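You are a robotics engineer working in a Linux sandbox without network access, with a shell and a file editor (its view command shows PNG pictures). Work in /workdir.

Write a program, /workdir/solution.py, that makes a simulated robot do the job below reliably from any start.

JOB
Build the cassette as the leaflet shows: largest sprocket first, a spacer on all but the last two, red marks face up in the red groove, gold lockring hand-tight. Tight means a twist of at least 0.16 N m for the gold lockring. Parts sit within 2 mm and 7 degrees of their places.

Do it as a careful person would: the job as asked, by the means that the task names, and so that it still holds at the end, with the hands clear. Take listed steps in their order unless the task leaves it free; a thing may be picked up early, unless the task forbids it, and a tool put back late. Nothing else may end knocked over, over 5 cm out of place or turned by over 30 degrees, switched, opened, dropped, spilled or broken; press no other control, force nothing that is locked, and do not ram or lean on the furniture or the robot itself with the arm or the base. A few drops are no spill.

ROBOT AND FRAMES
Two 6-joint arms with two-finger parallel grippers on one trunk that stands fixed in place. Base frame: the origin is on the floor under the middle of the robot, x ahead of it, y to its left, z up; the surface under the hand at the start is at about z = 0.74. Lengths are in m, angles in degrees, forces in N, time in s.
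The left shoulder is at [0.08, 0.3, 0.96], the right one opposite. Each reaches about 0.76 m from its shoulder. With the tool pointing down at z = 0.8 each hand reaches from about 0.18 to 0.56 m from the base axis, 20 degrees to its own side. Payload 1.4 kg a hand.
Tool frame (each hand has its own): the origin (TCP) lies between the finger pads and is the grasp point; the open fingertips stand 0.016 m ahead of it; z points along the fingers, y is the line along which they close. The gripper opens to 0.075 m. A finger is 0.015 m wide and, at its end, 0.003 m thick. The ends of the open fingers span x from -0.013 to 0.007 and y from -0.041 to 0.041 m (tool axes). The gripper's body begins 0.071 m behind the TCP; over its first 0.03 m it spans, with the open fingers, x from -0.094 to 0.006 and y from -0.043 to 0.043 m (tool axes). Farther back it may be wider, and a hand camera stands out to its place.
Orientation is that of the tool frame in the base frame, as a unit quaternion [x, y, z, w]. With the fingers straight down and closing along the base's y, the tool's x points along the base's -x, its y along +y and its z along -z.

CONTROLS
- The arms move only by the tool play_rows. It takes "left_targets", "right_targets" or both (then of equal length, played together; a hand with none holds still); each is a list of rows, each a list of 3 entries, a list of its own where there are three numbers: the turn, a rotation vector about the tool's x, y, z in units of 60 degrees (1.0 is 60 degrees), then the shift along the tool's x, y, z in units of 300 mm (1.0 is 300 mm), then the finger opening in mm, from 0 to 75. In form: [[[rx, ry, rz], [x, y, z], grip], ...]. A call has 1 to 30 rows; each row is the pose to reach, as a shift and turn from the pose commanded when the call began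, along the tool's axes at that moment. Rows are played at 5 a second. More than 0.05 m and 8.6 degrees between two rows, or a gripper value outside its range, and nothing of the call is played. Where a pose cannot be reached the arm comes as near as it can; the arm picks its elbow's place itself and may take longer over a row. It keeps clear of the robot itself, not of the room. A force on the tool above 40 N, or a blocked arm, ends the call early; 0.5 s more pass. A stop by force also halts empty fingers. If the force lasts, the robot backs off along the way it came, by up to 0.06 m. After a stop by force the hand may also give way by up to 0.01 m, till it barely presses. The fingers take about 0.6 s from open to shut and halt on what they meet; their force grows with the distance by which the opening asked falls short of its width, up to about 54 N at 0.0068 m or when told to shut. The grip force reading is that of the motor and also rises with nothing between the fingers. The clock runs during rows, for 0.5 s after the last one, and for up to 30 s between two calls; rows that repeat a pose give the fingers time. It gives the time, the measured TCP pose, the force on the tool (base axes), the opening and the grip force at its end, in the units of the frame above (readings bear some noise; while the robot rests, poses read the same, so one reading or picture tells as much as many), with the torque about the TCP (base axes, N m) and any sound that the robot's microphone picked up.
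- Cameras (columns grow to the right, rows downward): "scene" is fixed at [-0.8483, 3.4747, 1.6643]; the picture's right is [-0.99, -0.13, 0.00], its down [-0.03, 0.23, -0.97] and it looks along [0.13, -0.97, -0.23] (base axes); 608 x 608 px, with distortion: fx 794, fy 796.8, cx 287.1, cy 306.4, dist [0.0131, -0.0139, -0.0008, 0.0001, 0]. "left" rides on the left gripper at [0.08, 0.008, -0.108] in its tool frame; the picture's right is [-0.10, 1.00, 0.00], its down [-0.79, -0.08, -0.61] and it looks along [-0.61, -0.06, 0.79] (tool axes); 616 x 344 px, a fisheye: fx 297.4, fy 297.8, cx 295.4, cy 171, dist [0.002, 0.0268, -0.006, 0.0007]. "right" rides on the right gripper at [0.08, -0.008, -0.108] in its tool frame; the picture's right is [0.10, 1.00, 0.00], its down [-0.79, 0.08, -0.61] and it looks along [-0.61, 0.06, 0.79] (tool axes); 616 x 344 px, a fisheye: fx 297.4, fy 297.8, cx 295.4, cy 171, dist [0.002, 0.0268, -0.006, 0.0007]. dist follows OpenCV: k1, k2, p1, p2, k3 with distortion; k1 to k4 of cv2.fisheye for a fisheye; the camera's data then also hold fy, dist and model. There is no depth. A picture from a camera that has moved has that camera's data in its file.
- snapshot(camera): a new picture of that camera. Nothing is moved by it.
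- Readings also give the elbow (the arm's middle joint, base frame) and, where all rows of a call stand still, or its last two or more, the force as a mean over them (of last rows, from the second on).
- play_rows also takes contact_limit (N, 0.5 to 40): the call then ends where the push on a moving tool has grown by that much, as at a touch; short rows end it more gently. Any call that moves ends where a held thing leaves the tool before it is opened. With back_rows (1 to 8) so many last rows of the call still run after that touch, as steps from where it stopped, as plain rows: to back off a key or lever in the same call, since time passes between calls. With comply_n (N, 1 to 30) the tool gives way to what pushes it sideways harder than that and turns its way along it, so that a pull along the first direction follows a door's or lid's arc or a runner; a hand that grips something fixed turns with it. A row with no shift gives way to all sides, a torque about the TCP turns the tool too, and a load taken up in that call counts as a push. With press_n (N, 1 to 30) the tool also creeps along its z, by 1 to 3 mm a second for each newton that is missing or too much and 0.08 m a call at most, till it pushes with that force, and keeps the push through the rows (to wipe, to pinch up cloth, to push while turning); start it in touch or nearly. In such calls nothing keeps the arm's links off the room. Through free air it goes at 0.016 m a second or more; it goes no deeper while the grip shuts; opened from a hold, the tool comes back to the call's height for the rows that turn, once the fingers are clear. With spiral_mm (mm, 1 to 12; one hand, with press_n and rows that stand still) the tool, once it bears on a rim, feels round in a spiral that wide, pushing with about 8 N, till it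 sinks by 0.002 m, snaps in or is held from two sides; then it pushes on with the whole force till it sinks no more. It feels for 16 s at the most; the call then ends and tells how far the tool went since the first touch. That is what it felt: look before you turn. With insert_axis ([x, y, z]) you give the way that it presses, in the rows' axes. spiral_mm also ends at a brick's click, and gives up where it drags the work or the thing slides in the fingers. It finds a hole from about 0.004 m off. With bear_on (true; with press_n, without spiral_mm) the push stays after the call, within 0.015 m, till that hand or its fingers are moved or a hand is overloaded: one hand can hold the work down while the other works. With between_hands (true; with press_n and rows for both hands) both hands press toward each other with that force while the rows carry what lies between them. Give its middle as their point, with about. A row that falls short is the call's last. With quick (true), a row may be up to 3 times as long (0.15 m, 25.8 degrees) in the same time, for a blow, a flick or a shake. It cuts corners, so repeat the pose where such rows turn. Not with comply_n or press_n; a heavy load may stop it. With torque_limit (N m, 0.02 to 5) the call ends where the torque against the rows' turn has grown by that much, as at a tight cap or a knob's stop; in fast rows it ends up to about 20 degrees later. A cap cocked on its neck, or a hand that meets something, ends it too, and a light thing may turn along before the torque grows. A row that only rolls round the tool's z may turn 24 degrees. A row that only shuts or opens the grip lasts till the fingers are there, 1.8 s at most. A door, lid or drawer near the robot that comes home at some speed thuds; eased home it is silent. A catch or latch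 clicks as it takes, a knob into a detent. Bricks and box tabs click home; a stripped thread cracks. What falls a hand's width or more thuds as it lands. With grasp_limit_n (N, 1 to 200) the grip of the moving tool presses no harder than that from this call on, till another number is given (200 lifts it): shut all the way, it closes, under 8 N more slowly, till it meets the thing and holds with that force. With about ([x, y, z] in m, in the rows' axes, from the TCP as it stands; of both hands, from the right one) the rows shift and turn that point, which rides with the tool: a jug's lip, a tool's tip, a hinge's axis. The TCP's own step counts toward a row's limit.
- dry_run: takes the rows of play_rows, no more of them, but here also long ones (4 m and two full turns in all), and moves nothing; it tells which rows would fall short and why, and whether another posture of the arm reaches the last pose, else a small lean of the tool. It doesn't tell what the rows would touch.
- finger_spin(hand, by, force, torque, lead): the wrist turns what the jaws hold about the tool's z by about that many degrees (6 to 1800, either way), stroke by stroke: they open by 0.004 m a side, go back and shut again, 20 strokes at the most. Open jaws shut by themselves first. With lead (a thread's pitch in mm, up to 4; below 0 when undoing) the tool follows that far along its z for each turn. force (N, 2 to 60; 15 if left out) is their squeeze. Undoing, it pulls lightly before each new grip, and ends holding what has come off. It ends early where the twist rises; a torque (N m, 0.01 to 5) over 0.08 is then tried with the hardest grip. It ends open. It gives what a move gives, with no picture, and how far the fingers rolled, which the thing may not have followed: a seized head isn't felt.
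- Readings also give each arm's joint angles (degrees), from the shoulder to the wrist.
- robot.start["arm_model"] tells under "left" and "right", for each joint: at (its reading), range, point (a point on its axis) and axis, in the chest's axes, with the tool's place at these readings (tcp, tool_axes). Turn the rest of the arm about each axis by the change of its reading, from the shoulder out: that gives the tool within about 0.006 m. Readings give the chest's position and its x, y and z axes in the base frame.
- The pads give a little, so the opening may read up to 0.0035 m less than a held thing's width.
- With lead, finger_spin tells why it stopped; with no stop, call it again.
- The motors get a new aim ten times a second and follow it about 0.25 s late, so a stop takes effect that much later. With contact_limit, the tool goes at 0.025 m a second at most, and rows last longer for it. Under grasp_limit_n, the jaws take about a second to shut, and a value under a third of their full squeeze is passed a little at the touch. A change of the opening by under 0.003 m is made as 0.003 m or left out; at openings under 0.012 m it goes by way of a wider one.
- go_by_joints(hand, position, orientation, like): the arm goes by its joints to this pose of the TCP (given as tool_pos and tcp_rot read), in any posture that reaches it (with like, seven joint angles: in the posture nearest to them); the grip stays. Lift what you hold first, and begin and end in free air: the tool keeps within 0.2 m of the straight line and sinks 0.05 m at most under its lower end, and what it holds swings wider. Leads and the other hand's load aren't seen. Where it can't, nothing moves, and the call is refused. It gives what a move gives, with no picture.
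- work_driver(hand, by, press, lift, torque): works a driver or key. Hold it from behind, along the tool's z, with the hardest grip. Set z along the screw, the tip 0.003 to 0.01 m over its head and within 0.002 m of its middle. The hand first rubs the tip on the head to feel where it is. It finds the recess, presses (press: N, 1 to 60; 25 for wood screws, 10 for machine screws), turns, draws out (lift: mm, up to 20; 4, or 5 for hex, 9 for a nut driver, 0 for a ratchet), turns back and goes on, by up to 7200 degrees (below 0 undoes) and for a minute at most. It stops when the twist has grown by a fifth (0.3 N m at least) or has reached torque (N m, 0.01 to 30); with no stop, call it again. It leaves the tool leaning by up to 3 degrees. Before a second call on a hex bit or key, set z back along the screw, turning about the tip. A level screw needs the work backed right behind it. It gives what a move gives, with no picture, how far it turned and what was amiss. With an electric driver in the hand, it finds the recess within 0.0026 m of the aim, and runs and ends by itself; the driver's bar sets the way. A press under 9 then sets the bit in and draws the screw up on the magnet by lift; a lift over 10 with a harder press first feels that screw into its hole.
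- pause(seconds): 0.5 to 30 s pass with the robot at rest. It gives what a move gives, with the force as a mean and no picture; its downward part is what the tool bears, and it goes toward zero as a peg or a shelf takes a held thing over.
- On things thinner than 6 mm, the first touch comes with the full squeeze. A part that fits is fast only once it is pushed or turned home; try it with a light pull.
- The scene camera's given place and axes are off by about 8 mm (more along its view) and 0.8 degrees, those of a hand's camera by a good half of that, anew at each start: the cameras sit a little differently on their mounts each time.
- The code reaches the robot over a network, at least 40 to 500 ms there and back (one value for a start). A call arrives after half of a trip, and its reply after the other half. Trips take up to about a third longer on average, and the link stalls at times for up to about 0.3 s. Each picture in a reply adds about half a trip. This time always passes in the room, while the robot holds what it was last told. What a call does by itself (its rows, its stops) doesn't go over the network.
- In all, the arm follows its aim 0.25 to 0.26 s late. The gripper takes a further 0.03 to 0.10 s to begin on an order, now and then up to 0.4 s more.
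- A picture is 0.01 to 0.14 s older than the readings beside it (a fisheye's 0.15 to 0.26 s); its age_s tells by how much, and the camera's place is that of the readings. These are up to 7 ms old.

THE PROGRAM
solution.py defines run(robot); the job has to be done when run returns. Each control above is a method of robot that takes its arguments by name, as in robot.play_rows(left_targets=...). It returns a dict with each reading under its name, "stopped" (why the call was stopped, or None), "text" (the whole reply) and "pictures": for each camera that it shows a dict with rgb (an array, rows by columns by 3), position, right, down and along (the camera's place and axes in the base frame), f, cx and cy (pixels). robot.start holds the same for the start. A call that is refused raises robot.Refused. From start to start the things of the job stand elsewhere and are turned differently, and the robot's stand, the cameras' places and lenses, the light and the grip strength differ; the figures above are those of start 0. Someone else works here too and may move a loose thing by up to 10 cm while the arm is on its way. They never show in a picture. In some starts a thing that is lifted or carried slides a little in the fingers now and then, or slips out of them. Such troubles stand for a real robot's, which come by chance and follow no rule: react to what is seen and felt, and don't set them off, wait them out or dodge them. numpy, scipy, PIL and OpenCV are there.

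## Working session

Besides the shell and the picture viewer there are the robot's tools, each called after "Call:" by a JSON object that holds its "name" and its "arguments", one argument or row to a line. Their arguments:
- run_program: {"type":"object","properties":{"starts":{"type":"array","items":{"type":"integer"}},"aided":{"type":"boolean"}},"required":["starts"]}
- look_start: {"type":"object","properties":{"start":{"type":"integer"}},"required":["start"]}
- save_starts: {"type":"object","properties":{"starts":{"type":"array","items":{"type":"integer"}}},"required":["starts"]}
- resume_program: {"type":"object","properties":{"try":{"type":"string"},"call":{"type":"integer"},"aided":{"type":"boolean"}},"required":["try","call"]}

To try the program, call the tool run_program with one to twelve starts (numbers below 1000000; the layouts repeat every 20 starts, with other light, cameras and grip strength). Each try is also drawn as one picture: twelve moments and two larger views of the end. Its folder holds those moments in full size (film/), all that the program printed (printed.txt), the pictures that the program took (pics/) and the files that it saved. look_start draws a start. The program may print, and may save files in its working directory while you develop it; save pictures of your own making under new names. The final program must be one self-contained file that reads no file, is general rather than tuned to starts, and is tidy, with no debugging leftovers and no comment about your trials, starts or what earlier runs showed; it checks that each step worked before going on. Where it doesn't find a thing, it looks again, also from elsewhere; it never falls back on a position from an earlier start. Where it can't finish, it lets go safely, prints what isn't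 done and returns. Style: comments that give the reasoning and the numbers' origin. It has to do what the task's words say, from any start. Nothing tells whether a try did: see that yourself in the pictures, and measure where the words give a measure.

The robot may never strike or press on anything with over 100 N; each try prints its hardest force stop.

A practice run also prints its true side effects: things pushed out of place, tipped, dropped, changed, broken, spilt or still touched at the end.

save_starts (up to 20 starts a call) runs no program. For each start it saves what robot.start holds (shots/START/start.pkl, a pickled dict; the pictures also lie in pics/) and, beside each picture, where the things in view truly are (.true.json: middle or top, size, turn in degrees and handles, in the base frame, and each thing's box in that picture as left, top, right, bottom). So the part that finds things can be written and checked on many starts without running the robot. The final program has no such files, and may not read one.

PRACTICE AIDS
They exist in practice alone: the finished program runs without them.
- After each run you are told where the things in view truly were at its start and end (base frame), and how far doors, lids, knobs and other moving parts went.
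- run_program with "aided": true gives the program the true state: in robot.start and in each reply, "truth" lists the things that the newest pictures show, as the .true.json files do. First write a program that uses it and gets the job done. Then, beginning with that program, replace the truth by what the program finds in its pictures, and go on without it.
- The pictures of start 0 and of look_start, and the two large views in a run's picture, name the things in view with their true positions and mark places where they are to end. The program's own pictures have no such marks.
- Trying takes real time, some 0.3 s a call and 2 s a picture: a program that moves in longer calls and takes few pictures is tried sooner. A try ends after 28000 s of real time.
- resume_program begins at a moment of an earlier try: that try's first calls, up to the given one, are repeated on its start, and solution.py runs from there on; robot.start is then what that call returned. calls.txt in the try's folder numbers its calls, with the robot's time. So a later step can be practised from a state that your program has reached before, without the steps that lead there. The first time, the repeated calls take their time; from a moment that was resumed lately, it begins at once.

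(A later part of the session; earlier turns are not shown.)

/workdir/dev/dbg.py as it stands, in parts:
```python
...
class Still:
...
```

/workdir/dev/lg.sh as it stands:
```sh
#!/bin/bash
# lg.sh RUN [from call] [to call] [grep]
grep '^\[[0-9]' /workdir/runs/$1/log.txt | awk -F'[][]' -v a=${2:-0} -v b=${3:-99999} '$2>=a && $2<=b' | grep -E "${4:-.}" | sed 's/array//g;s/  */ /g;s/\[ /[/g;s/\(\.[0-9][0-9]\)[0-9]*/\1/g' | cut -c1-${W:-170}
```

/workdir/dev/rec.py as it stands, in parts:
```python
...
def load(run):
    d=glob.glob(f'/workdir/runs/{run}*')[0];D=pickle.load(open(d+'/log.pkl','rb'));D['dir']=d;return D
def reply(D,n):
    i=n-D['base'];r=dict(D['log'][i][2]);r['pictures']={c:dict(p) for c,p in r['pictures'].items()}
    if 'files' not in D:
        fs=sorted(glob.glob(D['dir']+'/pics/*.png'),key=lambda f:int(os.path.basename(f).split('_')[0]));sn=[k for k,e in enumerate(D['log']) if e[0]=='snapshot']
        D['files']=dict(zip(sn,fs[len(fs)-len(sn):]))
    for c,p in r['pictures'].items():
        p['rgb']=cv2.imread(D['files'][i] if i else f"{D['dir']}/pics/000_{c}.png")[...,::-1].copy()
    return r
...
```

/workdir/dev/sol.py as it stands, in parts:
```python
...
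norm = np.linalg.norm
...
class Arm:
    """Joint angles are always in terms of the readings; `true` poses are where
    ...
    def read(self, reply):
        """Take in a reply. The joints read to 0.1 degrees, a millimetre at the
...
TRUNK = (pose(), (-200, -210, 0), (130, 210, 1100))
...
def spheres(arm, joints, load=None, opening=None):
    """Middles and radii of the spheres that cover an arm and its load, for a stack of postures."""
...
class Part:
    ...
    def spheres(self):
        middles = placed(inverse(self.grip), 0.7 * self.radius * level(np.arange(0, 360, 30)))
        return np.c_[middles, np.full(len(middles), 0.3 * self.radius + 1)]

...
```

```bash
cd /workdir && W=160 dev/lg.sh 030_start78 116 290 'DROP|spotted|close|TROUBLE|even|pick_up|approach|taken|hand_over|held|height|see_hub|STOP|lockring' | cut -c1-175 | head -60; cat dev/see.py; cat dev/fits.py
```

```text
[118] lockring [1.81 1.5 0.11 0.04 -0.01 -0. ] 0.81
[127] see_hub [1.87 2.83 0.26 0.4 -0.06 0.44] 0.78 0.97 -0.3
[129] DROP lockring 6 90 [359.26 -47.5 827.39]
[130] TROUBLE injected drop ('TRUE', [354.0, -74.0, 811.0], -94.0, 1)
[134] spotted 0.73 [-0.19 0.21 0.96 505.29 -135.83 754.71]
[136] close 0.57 [0.02 0.39 0.92 502.55 -140.46 742.85] ('TRUE', [338.0, -27.0, 765.0], 136.0, 156)
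[136] evenness 0.20
[137] TROUBLE the lockring lies where no hand can take it ('TRUE', [338.0, -27.0, 765.0], 136.0, 156)
[139] spotted 0.4 [0.2 0.07 0.98 340.7 -17.45 752.5 ]
[142] close 0.57 [0.05 0.1 0.99 338.82 -24.3 741.43] ('TRUE', [338.0, -27.0, 765.0], 136.0, 156)
[142] evenness 0.32
[143] pick_up 11 19 5 right True False -1.0 True [-0.05 -0.1 -0.99] [-0.13 -0.48 -15.5 ]
[145] approach 0.32 [5.53 0.81 3.29 7.19 -5.45 0.17]
[148] TROUBLE the right hand came down on something ('TRUE', [338.0, -27.0, 765.0], 136.0, 156)
[152] spotted 0.87 [0.02 -0.29 0.96 339.87 -16.15 762.51]
[155] close 0.76 [-0.12 -0.35 0.93 337.98 -21.99 765.3 ] ('TRUE', [338.0, -27.0, 765.0], 136.0, 156)
[155] evenness 0.15
[156] pick_up 59 28 15 right True False -1.0 True [0.05 0.58 -0.81] [0.79 2.95 -16.64]
[158] approach 0.54 [1.43 8.9 -5.15 2. 2.19 1.08]
[165] taken 35.4 38.6 60.4 [2.21 1.85 1.5 0.18 0.17 -0.33]
[167] hand_over right True True 1.0 15 [0.35 0.85 -0.41 344.9 76.2 945.89] [0.43 0.89 -0.16] [0.16 -0.98 -0.15]
[169] approach 0.52 [-4.77 -6.59 -6.4 -3.78 1.35 -0.21]
[171] hand_over right True True 1.0 15 [0.19 0.95 -0.25 416.75 -12.07 946.31] [0.42 0.91 -0.02] [-0.04 -0.87 -0.5 ]
[173] approach 0.55 [1.64 1.24 2.95 -0.17 -0.05 -0.35]
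[176] taken 37.3 38.6 59.7 [-0.46 0.85 0.73 -0. -0.04 -0.06]
[181] see_hub [-0.66 -0.51 0.45 -0.09 -0.19 0.14] 0.71 0.88 -1.7
[185] held [-3.77 -5.04 4.39 0.17 2.26 -0.11] 0.43 kin [-2.96 -5.48 0.01 -0.31 1.85 0.01] [1.6 -1.8 0.3]
[188] held [1.04 -1.37 1.58 0.2 -3.79 -0.36] 0.57 kin [2.58 2.13 -1.01 0.34 -1.61 0.02] [3. -3. 0.1]
[188] height 2.6
[191] held [2.4 -2.44 3.6 0.71 -0.04 -0.21] 0.66 kin [3.06 -0.2 -0.47 0.99 -0.95 -0.01] [2.4 -0.2 -4.9]
[194] held [2.39 -2.39 3.84 0.75 -1.59 0.58] 0.47 kin [-0.05 0.69 -0.09 1.55 1.06 0.06] [5.9 -3.3 -2.1]
[194] height 3.9
[197] held [2.37 -2.5 3.7 -0.11 0.79 0.35] 0.62 kin [-0.24 0.1 -1.03 0.48 0.4 -0.01] [5.1 -3.1 -3.1]
[200] held [1.77 -2.44 3.76 0.6 -2.15 -2.63] 0.59 kin [0.68 1.15 0.46 1.09 0.57 0.05] [8.1 -2.8 -3.9]
[200] height 3.3
[203] held [1.83 -2.59 3.38 -0.35 0.26 -0.16] 0.58 kin [0.16 0.14 -0.59 -0.07 -0.04 0. ] [5.9 -4.2 -4.7]
[206] held [0.38 -2.63 3.88 -0.27 -1.34 2.16] 0.58 kin [0.27 0.32 0.65 0.57 1.24 0.01] [6.6 -4.4 -2.9]
[206] height 3.2
[209] held [1.28 -2.6 3.06 -0.11 0.18 -0.33] 0.55 kin [-0.02 0.23 -0.21 0.37 -0.15 0. ] [1.2 1.5 -4.8]
[212] held [0.2 -2.61 3.5 0.03 -0.83 -4.29] 0.53 kin [0.78 0.72 0.42 0.45 1.46 0.01] [6.6 -3.4 -3.3]
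[212] height 3.1
[215] held [1.01 -2.54 2.9 0.4 0.38 -0.31] 0.61 kin [-0.27 -0.11 -0.36 0.79 -0.09 -0. ] [5.2 -3.5 -4. ]
[218] held [-0.91 -2.97 3.3 0.26 -1.68 3.92] 0.51 kin [0.34 0.17 0.56 0.3 0.75 0.01] [6.9 -3. -3.4]
[218] height 2.7
[219] TROUBLE the lockring doesn't go onto the hub ('TRUE', [498.0, -30.0, 924.0], -139.0, 0)
[223] see_hub [-2.26 -2.27 0.58 -0.15 -0.13 0.04] 0.62 0.59 -2.7
[230] see_hub [0.83 -0.63 0.65 -0.04 -0.17 -0.47] 0.51 0.44 -0.9
[238] see_hub [-0.11 -1.22 -0.79 -0.62 -0.48 -0.18] 0.6 0.59 -2.3
[242] TROUBLE the hub wasn't seen ('TRUE', [498.0, -30.0, 924.0], -142.0, 0)
[246] see_hub [0.73 -0.81 0.37 0.04 0.13 -0.59] 0.52 0.41 -0.0
[253] see_hub [1.08 -1.51 0.91 -0.1 -0.17 -0.58] 0.49 0.38 -0.6
[259] see_hub [0.39 -1.11 0.57 -0.14 -0.04 -0.4 ] 0.49 0.44 -0.2
[263] TROUBLE the hub wasn't seen ('TRUE', [498.0, -30.0, 924.0], -142.0, 0)
[266] STOPPED stopped in row 15 (left hand): the held thing left the tool; the commanded pose is now the measured one time: 807.3
[266] TROUBLE the left hand was stopped on its way: stopped in row 15 (left hand): the held thing left the tool; the commanded pose is now the measured one ('TR
[270] spotted 0.34 [0.05 -0.01 1. 568.51 -301.63 753.09]
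[272] close 0.1 [0.02 0.03 1. 578.9 -296.32 767.89] ('TRUE', [400.0, -238.0, 780.0], 145.0, 103)
[274] spotted 0.45 [0.07 0.28 0.96 521.86 -52.65 752.2 ]
[276] close 0.03 [0.15 0.33 0.93 514.89 -59.94 757.11] ('TRUE', [400.0, -238.0, 780.0], 145.0, 103)
[278] spotted 0.34 [-0.13 0. 0.99 405.44 -216.53 772.53]
"""see.py run tag[,tag] [cols] [first:last] : contact sheet of noted pictures"""
import sys;sys.path.insert(0,'/workdir/dev')
from dbg import *;import rec
D=rec.load(sys.argv[1]);tags=sys.argv[2].split(',');ims=[]
N=[n for n in D['notes'] if n['kind']=='look' and (n['tag'] in tags or tags==['all'])]
if len(sys.argv)>4:N=eval('N['+sys.argv[4]+']')
for n in N:
    im=rec.reply(D,n['n'])['pictures'][n['h']]['rgb'];cv2.putText(im,f"{n['n']} {n['h']} {n['tag']}",(5,15),0,.5,(255,255,0),1);ims.append(im)
show(ims,int(sys.argv[3]) if len(sys.argv)>3 else 3)
"""fits.py run calls(py expr) [half] [cols] : overlays of noted fits"""
import sys;sys.path.insert(0,'/workdir/dev')
from dbg import *;import rec
ims=[];A=sys.argv[1:];half=int(A.pop(0));cols=int(A.pop(0));sc=max(2,round(230/half))
while A:
    D=rec.load(A.pop(0));F={n['pic']:n for n in D['notes'] if n['kind']=='fit'}
    for n in eval(A.pop(0)):
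        p=noted(D,n)
        if n in F:W=F[n]['where'];im=over(p,F[n]['outline'],W,sc)
        else:W=p.tool@pose((0,0,20));im=over(p,np.zeros((0,10)),W,sc)
        im=crop(p,im,W[:3,3],half,sc).copy();cv2.putText(im,str(n),(5,15),0,.6,(255,255,0),1);ims.append(im)
show(ims,cols)
```

```bash
cd /workdir && python dev/fits.py 60 5 030_start78 "[136,142,145,155,158,173,185,188,191,194]" && ls view | tail -3; grep -n "def show" -A6 dev/dbg.py
```

```text
a.png
b.png
13:def show(ims,cols=3,f='/workdir/view/a.png'):
14-    cv2.imwrite(f,np.ascontiguousarray(grid(ims,cols)[...,::-1]))
15-def u8(a):return np.ascontiguousarray(np.clip(a,0,255).astype(np.uint8))
16-def ring(im,uv,col,r=6):cv2.circle(im,tuple(int(round(v)) for v in uv),r,col,1)
17-def load8(s):
18-    D=pickle.load(open(f'/workdir/runs/008_start{s}/log.pkl','rb'));R=Still(D['start']);A={h:Arm(R,h) for h in('left','right')};P=[]
19-    for e in D['log']:
```

View /workdir/view/a.png

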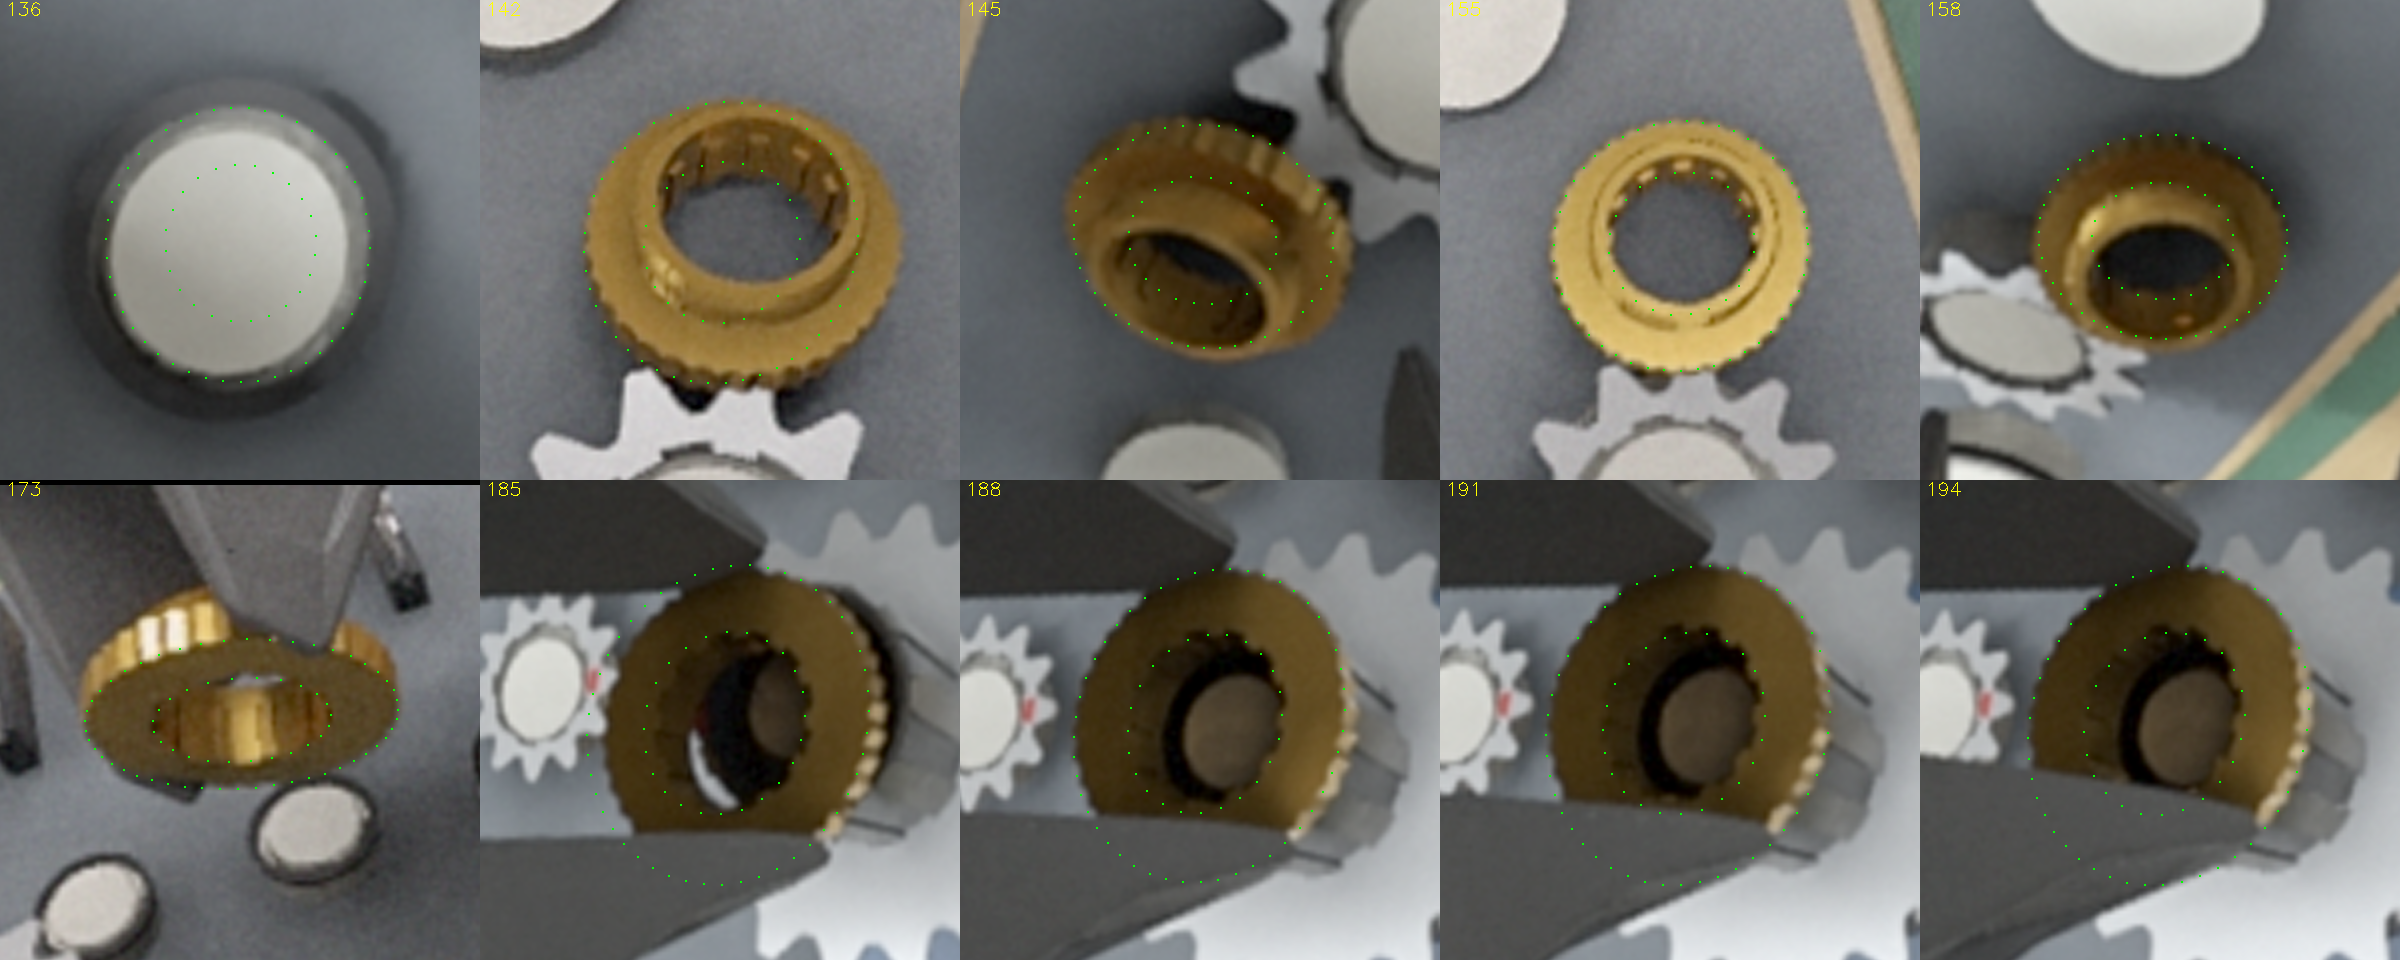

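```bash
cd /workdir && cat dev/near.py | head -30; for s in 68 71 73 75; do echo == $s; grep -B3 'too near' runs/030_start$s/log.txt | grep -v STATE| sed 's/array//g;s/  */ /g' | cut -c1-150 | head -12; done
```

```text
"""near.py run... : nearest bulky sphere pairs between the arms (read frame) where a call was cut short, and the least otherwise"""
import sys;sys.path.insert(0,'/workdir/dev')
from dbg import *;import rec
NM=['b1','b2','b3','b4','mot','wri','st1','st2','cam']+[f'f{i}' for i in range(5)]*2+['L%d'%i for i in range(7)]+['outer']
B=np.array([n[0] in 'bmwLo' for n in NM]);OK=[]
for run in sys.argv[1:]:
    D=rec.load(run);R=Still(rec.reply(D,0));A={h:Arm(R,h) for h in('left','right')}
    for n,(nm,kw,r) in enumerate(D['log']):
        if nm!='play_rows':continue
        for a in A.values():a.read(r);a.grip=a.opening
        (m1,r1),(m2,r2)=[spheres(a,a.joints) for a in A.values()];G=norm(m1[:,None]-m2,axis=2)-r1[:,None]-r2;al=[(NM[k//len(r2)],NM[k%len(r2)],round(G.ravel()[k])) for k in np.argsort(G.ravel())[:3]];G[~(B[:,None]&B)]=999
        o=np.argsort(G.ravel())[:3];P=[(NM[k//len(r2)],NM[k%len(r2)],round(G.ravel()[k])) for k in o]
        cut=[v for k,v in r.items() if 'out of reach' in k]
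        if cut:print(run,n,cut[0][-62:],P,al)
        else:OK.append((P[0][2],run[-2:],n,P[0][:2],al))
print(*sorted(OK,key=lambda o:o[4][0][2])[:8],sep="\n")
== 68
[109] route 3 70 14 [ 11.44 -43.45 999. ]
[110] NEWKEY right hand out of reach, approached as far as the arm can row 17 (row 17: the arm would meet the other arm; short by 0.015 m and 3.0 degr
[111] NEWKEY right hand out of reach, approached as far as the arm can row 1 (row 1: the arm would meet the other arm; short by 0.027 m and 5.0 degree
[111] TROUBLE the right hand was stopped on its way: the other arm is too near ('TRUE', [356.0, -22.0, 764.0], -90.0, 0)
== 71
[184] NEWKEY left hand out of reach, approached as far as the arm can row 23 (row 23: the arm would meet the robot's body; short by 0.006 m and 1.0 de
[186] NEWKEY left hand out of reach, approached as far as the arm can row 1 (row 1: the arm would meet the robot's body; short by 0.031 m and 6.0 degr
[188] NEWKEY left hand out of reach, approached as far as the arm can row 1 (row 1: the arm would meet the robot's body; short by 0.029 m and 6.0 degr
[188] TROUBLE the left hand was stopped on its way: the other arm is too near ('TRUE', [477.0, -152.0, 763.0], 63.0, 17)
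== 73
[127] NEWKEY head pan, tilt [-1.9, 58.5]
[128] NEWKEY left hand out of reach, approached as far as the arm can row 1 (row 1: the arm would meet the other arm; short by 0.027 m and 5.0 degrees
[128] NEWKEY head pan, tilt [-1.9, 58.5]
[128] TROUBLE the left hand was stopped on its way: the other arm is too near ('TRUE', [355.0, 11.0, 764.0], 86.0, 0)
--
[161] NEWKEY head pan, tilt [-1.9, 58.5]
[162] NEWKEY left hand out of reach, approached as far as the arm can row 1 (row 1: the arm would meet the other arm; short by 0.007 m and 5.0 degrees
[162] NEWKEY head pan, tilt [-1.9, 58.5]
[162] TROUBLE the left hand was stopped on its way: the other arm is too near ('TRUE', [354.0, 11.0, 795.0], 86.0, 0)
--
[172] NEWKEY head pan, tilt [-1.9, 58.5]
[173] NEWKEY left hand out of reach, approached as far as the arm can row 1 (row 1: the arm would meet the other arm; short by 0.007 m and 5.0 degrees
== 75
[115] NEWKEY right hand out of reach, approached as far as the arm can row 24 (row 24: the arm would meet the other arm; short by 0.018 m and 3.0 degr
[116] NEWKEY right hand out of reach, approached as far as the arm can row 1 (row 1: the arm would meet the other arm; short by 0.024 m and 4.0 degree
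[117] NEWKEY right hand out of reach, approached as far as the arm can row 1 (row 1: the arm would meet the other arm; short by 0.025 m and 5.0 degree
[117] TROUBLE the right hand was stopped on its way: the other arm is too near ('TRUE', [356.0, -72.0, 764.0], -90.0, 0)
```

```bash
cd /workdir && cat > /tmp/t3.py <<'E'
import sys,glob;sys.path.insert(0,'/workdir/dev')
from dbg import *;import rec
NM=[f'f{i//2}' for i in range(10)]+['b1','b2','b3','b4','mot','wri','st1','st2','cam']+['L%d'%i for i in range(7)]+['outer']
OK=[]
for run in sorted(glob.glob('/workdir/runs/030*')):
    run=run.split('/')[-1];D=rec.load(run);R=Still(rec.reply(D,0));A={h:Arm(R,h) for h in('left','right')}
    for n,(nm,kw,r) in enumerate(D['log']):
        if nm!='play_rows':continue
        for a in A.values():
            a.read(r);a.grip=a.opening;m,rr=spheres(a,a.joints);g=norm(np.maximum(0,np.maximum(np.subtract(TRUNK[1],m),m-TRUNK[2])),axis=1)-rr;g[19:21]=999
            o=np.argsort(g)[:3];e=(round(g.min()),run[-2:],n,a.side[0],[(NM[k],round(g[k]),m[k].round().tolist()) for k in o],a.joints.round())
            if any('body' in str(v) and a.side in k for k,v in r.items() if 'out of reach' in k):print('CUT',e)
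            else:OK.append(e)
for e in sorted(OK,key=lambda e:e[0])[:8]:print(e)
print(a.low,a.high)
E
python /tmp/t3.py | cut -c1-260; W=200 dev/lg.sh 030_start71 178 195 | cut -c1-200
```

```text
CUT (-18, '71', 184, 'l', [('L2', -18, [172.0, 67.0, 1057.0]), ('L3', 1, [183.0, 44.0, 1000.0]), ('L4', 19, [194.0, 22.0, 942.0])], array([  64.,   54.,  116.,  -53.,  141., -101.]))
CUT (-18, '71', 186, 'l', [('L2', -18, [172.0, 67.0, 1057.0]), ('L3', 1, [183.0, 44.0, 1000.0]), ('L4', 19, [194.0, 21.0, 942.0])], array([  64.,   54.,  116.,  -53.,  141., -102.]))
CUT (-18, '71', 188, 'l', [('L2', -18, [172.0, 67.0, 1057.0]), ('L3', 1, [183.0, 44.0, 1000.0]), ('L4', 19, [194.0, 21.0, 942.0])], array([  64.,   54.,  116.,  -53.,  141., -102.]))
CUT (-19, '71', 190, 'l', [('L2', -19, [171.0, 67.0, 1058.0]), ('L3', 0, [182.0, 44.0, 1000.0]), ('L4', 18, [193.0, 21.0, 942.0])], array([  65.,   54.,  116.,  -53.,  141., -101.]))
(-52, '70', 149, 'l', [('L3', -52, [117.0, 63.0, 1057.0]), ('L2', -48, [110.0, 92.0, 1112.0]), ('L5', -47, [131.0, 3.0, 946.0])], array([ 77.,  38., 127., -74., 161.,  27.]))
(-50, '70', 142, 'l', [('L2', -50, [135.0, 91.0, 1109.0]), ('L3', -36, [146.0, 60.0, 1055.0]), ('L4', -18, [157.0, 29.0, 1001.0])], array([ 70.,  40., 123., -72., 155.,  27.]))
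(-50, '70', 143, 'l', [('L2', -50, [135.0, 91.0, 1109.0]), ('L3', -36, [146.0, 60.0, 1055.0]), ('L4', -18, [157.0, 29.0, 1001.0])], array([ 70.,  40., 123., -72., 155.,  27.]))
(-50, '70', 145, 'l', [('L2', -50, [135.0, 91.0, 1109.0]), ('L3', -36, [146.0, 60.0, 1055.0]), ('L4', -18, [157.0, 29.0, 1001.0])], array([ 70.,  40., 123., -72., 155.,  27.]))
(-50, '70', 146, 'l', [('L2', -50, [135.0, 91.0, 1109.0]), ('L3', -36, [146.0, 60.0, 1055.0]), ('L4', -18, [157.0, 29.0, 1001.0])], array([ 70.,  40., 123., -72., 155.,  27.]))
(-50, '70', 147, 'l', [('L2', -50, [135.0, 91.0, 1109.0]), ('L3', -36, [146.0, 60.0, 1055.0]), ('L4', -18, [157.0, 29.0, 1001.0])], array([ 70.,  40., 123., -72., 155.,  27.]))
(-50, '70', 148, 'l', [('L2', -50, [135.0, 91.0, 1109.0]), ('L3', -36, [146.0, 60.0, 1055.0]), ('L4', -18, [157.0, 29.0, 1001.0])], array([ 70.,  40., 122., -72., 155.,  27.]))
(-39, '71', 196, 'l', [('L3', -39, [129.0, 141.0, 1113.0]), ('L4', -30, [145.0, 106.0, 1063.0]), ('L5', -18, [160.0, 70.0, 1014.0])], array([  66.,   17.,  139.,  -46.,  104., -112.]))
[-148.  -88.   19.  -88.    2. -118.] [173. 118. 175.  88. 178. 118.]
[181] taken 17.6 20.8 58.9 [1.83 0.68 -0.23 -0.02 0.06 0.31]
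[182] meeting 1 2 5999 -27.89
[182] route 2 58 56 [8.75 449.82 60.52]
[183] hand_over right True False -1.0 0 [0.07 -0.6 0.79 406.94 -135.07 894.81] [0.13 0.55 -0.82] [0.96 -0.18 -0.22]
[183] route 3 196 187 [1.41 46.43 999. ]
[184] NEWKEY left hand out of reach, approached as far as the arm can row 23 (row 23: the arm would meet the robot's body; short by 0.00 m and 1.0 degrees)
[186] NEWKEY left hand out of reach, approached as far as the arm can row 1 (row 1: the arm would meet the robot's body; short by 0.03 m and 6.0 degrees)
[188] NEWKEY left hand out of reach, approached as far as the arm can row 1 (row 1: the arm would meet the robot's body; short by 0.02 m and 6.0 degrees)
[188] TROUBLE the left hand was stopped on its way: the other arm is too near ('TRUE', [477.0, -152.0, 763.0], 63.0, 17)
[190] NEWKEY left hand out of reach, approached as far as the arm can row 2 (row 2: the arm would meet the robot's body; short by 0.00 m and 0.0 degrees)
[190] route 3 188 175 [11.6 51.21 999. ]
[192] STATE t192
[192] meeting 1 1 5999 -27.95
[193] hand_over right True False -1.0 0 [-0.12 -0.54 0.83 361.67 -139.08 932.37] [0.25 0.39 -0.89] [0.65 -0.68 -0.35]
[193] route 3 183 172 [12.23 47.45 999. ]
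[195] approach 0.58 [1.81 -0.13 4.36 -2.78 0.79 -2.53]
```

```bash
cd /workdir && cat >> /tmp/t3.py <<'E'
D=rec.load('030_start71');R=Still(rec.reply(D,0));a=Arm(R,'left');a.read(D['log'][184][2]);m,rr=spheres(a,a.joints)
print([(NM[k],m[k].round().tolist(),rr[k]) for k in range(10,len(rr))])
rows=D['log'][184][1]['left_targets'];print(len(rows))
for k in (183,184,186):print([v for kk,v in D['log'][k][2].items() if 'out of' in kk],D['log'][k][2]['left_joint angles'],D['log'][k][2]['left_elbow'])
E
python /tmp/t3.py | tail -5 | sed 's/np.float64//g' | cut -c1-900
```

```text
[('b1', [330.0, -69.0, 852.0], (28.0)), ('b2', [324.0, -45.0, 820.0], (28.0)), ('b3', [312.0, -108.0, 827.0], (30.0)), ('b4', [306.0, -85.0, 795.0], (30.0)), ('mot', [282.0, -69.0, 835.0], (36.0)), ('wri', [240.0, -61.0, 848.0], (38.0)), ('st1', [297.0, -22.0, 867.0], (13.0)), ('st2', [308.0, 6.0, 885.0], (12.0)), ('cam', [320.0, 36.0, 905.0], (21.0)), ('L0', [115.0, 186.0, 1038.0], (45.0)), ('L1', [161.0, 90.0, 1115.0], (60.0)), ('L2', [172.0, 67.0, 1057.0], (60.0)), ('L3', [183.0, 44.0, 1000.0], (52.0)), ('L4', [194.0, 22.0, 942.0], (45.0)), ('L5', [205.0, -1.0, 884.0], (48.0)), ('L6', [227.0, -46.0, 885.0], (38.0)), ('outer', [246.0, -86.0, 905.0], (50.0))]
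27
[] [-18.7, -16.9, 0.0, 122.4, 31.6, 75.1, -15.4] [0.006, 0.282, 1.213]
["row 23 (row 23: the arm would meet the robot's body; short by 0.006 m and 1.0 degrees)"] [64.3, 54.0, 0.0, 116.2, -53.0, 140.6, -101.5] [0.1609, 0.0901, 1.1148]
["row 1 (row 1: the arm would meet the robot's body; short by 0.031 m and 6.0 degrees)"] [64.3, 54.0, 0.0, 116.2, -52.9, 140.6, -101.5] [0.161, 0.0899, 1.1152]
```

```bash
cd /workdir && W=150 dev/lg.sh 030_start68 125 216 'DROP|close|TROUBLE|even|pick_up|approach|taken|hand_over|held|height|stroke' | cut -c1-165 | head -30; echo; W=150 dev/lg.sh 030_start69 155 234 'DROP|close|TROUBLE|pick_up|approach|taken' | cut -c1-140 | head -22;  W=150 dev/lg.sh 030_start73 190 211 'held|height|down|SEATED'
```

```text
[126] close 0.81 [-0.01 -0.04 1. 352.32 -19.97 769.41] ('TRUE', [356.0, -22.0, 764.0], -90.0, 0)
[126] evenness 0.11
[127] pick_up 82 17 3 right True False -1.0 True [0.26 0.09 -0.96] [-2.95 0.79 -16.64]
[129] approach 0.82 [4.42 -1.31 -0.09 -1.7 0.52 0.04]
[134] taken 36.7 38.6 51.0 [0.23 0.05 -4.52 -0.31 -0.01 -0.11]
[137] DROP lockring 29 72 [376.3 76.04 892.65]
[138] TROUBLE injected drop ('TRUE', [356.0, -22.0, 764.0], -90.0, 0)
[143] close 0.76 [-0.11 0.07 0.99 362.24 102.28 761.95] ('TRUE', [363.0, 106.0, 758.0], 109.0, 0)
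[143] evenness 0.13
[144] pick_up 26 24 12 right True False -1.0 True [0.12 0.19 -0.98] [0. 3.06 -16.64]
[146] approach 0.81 [2.62 6.7 5.02 5.49 6.59 -0.28]
[150] taken 35.2 38.6 51.6 [0.41 1.35 -3.26 0.23 0.05 -0.17]
[152] hand_over right True True 1.0 30 [0.23 0.92 -0.31 416.14 20.09 931.96] [0.42 0.9 -0.14] [-0.07 -0.9 -0.44]
[154] approach 0.35 [-8.99 0.69 -7.03 1.44 -0.47 -0.33]
[157] taken 37.6 38.6 50.7 [1.9 -0.15 1.4 0.23 -0.27 0.49]
[169] STOPPED stopped in row 16 (left hand): the held thing left the tool; the commanded pose is now the measured one time: 428.1
[169] TROUBLE the left hand was stopped on its way: stopped in row 16 (left hand): the held thing left the tool; the commanded pose is now the measure
[176] close 0.88 [-0.03 -0.02 1. 380.24 -167.78 756.37] ('TRUE', [387.0, -165.0, 758.0], 114.0, 180)
[176] evenness 0.07
[177] pick_up 28 27 14 right True False -1.0 True [0.16 0.24 -0.96] [-1.53 2.65 -16.64]
[179] approach 0.5 [0.75 1.74 -0.45 -1.46 1.71 -0.02]
[183] taken 37.19 38.6 51.3 [-0.39 1.45 -1.52 0.31 0.24 -0.58]
[185] hand_over right True True 1.0 30 [0.37 0.88 -0.29 374.04 96.43 923.8 ] [0.5 0.86 -0.07] [0.26 -0.96 -0.13]
[187] approach 0.57 [-3.8 -2.05 -9.75 -0.59 0.4 0.42]
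[191] taken 37.19 38.6 51.0 [1.03 -0.55 0.85 0.07 -0.16 0.15]
[206] held [-5.13 -6.42 3.5 -0.76 -0.89 0. ] 0.46 kin [-5.62 -7.47 -0.59 -1.29 -1.01 -0.02] [0.9 -1.3 -0.1]
[209] held [0.9 -1.02 1.04 -0.29 -1.29 0.15] 0.58 kin [2.12 1.25 0.04 -0.15 0.31 -0.01] [2.9 -0.6 0.6]
[209] height 1.0
[213] stroke True 119 35.0 [0.06 -0.02 0.05] [0.63 -9.65 -5.99 -1.32 -0.04 -1.59]

[156] DROP spacer 14 28 [530.93 -108.82 959.7 ]
[157] TROUBLE injected drop None
[163] close 0.69 [0.12 -0.1 0.99 549.14 -145.16 747.78] None
[164] pick_up 12 33 10 right True True 1.0 True [0.6 0.25 -0.76] [-6.49 -1.74 9.41]
[166] approach 0.74 [-23.4 8.18 -0.38 -5.62 -7.06 -0.22]
[170] taken 32.80 42.0 0.0 [9.19 3.79 6.58 0.66 -2.34 -0.03]
[170] TROUBLE the spacer isn't in the fingers None
[176] close 0.69 [0.11 -0.08 0.99 554.48 -130.8 748.02] None
[177] pick_up 7 24 1 right True True 1.0 True [0.28 0.66 -0.69] [-3.36 -5.82 9.41]
[179] approach 0.72 [-1.28 4.16 1.27 -4.19 -6.37 -0.01]
[183] TROUBLE the right hand came down on something None
[189] close 0.94 [-0.05 -0.12 0.99 431.02 -149.49 725.63] None
[190] TROUBLE the spacer lies where no hand can take it None
[194] close 0.68 [-0.04 0. 1. 553.84 -129.67 748.09] None
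[195] pick_up 4 24 1 right True True 1.0 True [0.38 0.61 -0.69] [-3.36 -5.82 9.41]
[197] approach 0.74 [0.37 -1.35 3.28 0.17 -0.82 -0. ]
[201] taken 32.4 42.0 0.0 [9.63 1.77 5.86 0.54 -2.31 0.16]
[201] TROUBLE the spacer isn't in the fingers None
[207] close 0.57 [-0.07 -0.32 0.94 563.8 -137.86 745.08] None
[208] pick_up 16 -50 10 right True False 1.0 True [0.07 0.32 -0.94] [-0.35 -0.35 11.5 ]
[210] approach 0.61 [-0.76 7.09 -2.27 -14.2 1.85 0.01]
[210] TROUBLE the right hand can't reach [561. -134. 773.] None
[199] held [-4.34 -1.99 2.22 0.13 0.08 -0.41] 0.7 kin [-2.76 -2.85 -3.92 -0.12 -0.3 -0.28] [0.7 0.2 0. ]
[202] held [0.3 0.18 -20.33 0.02 0.26 -0.15] 0.23 kin [0.99 1.66 -0.7 0.42 -0.31 -0.12] [0.5 -0.5 -0.5]
[202] height -19.6
[203] down -32.8 aim -34.2 -34.2 [-0.6 0.4 1. ] [0. 0.05 -0.01]
[207] SEATED 12-tooth sprocket [0.12 0.32 -1.39 -1.53 -0.12 0.82] 0.48 [('twelve-tooth', [0.0, 0.0, -31.0], 91.0, 0)]
[211] SEATED 12-tooth sprocket [0.36 0.29 -3.66 0.59 -0.67 0.76] 0.62 [('twelve-tooth', [0.0, 0.0, -31.0], 91.0, 0)]
```

```bash
cd /workdir && python dev/fits.py 56 6 030_start69 "[163,166,176,179,194,197]" 030_start68 "[126,129,143,146,176,179]" && python -c "
import cv2;im=cv2.imread('/workdir/view/a.png');cv2.imwrite('/workdir/view/a.png',cv2.resize(im,None,fx=.7,fy=.7,interpolation=cv2.INTER_AREA))"; python - <<'E'
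import sys;sys.path.insert(0,'/workdir/dev')
import rec
D=rec.load('030_start69')
for n in (163,176,189,194,207):
    r=D['log'][n][2];print(n,[(t['centre'],t.get('tilt')) for t in r.get('truth',[]) if 'spacer' in t['name'] and t['centre'][0]>.51])
E
```

```text
163 [([0.543, -0.145, 0.753], 180)]
176 [([0.548, -0.131, 0.753], 180)]
189 [([0.548, -0.131, 0.753], 180)]
194 [([0.548, -0.131, 0.753], 180)]
207 [([0.559, -0.14, 0.753], 180)]
```

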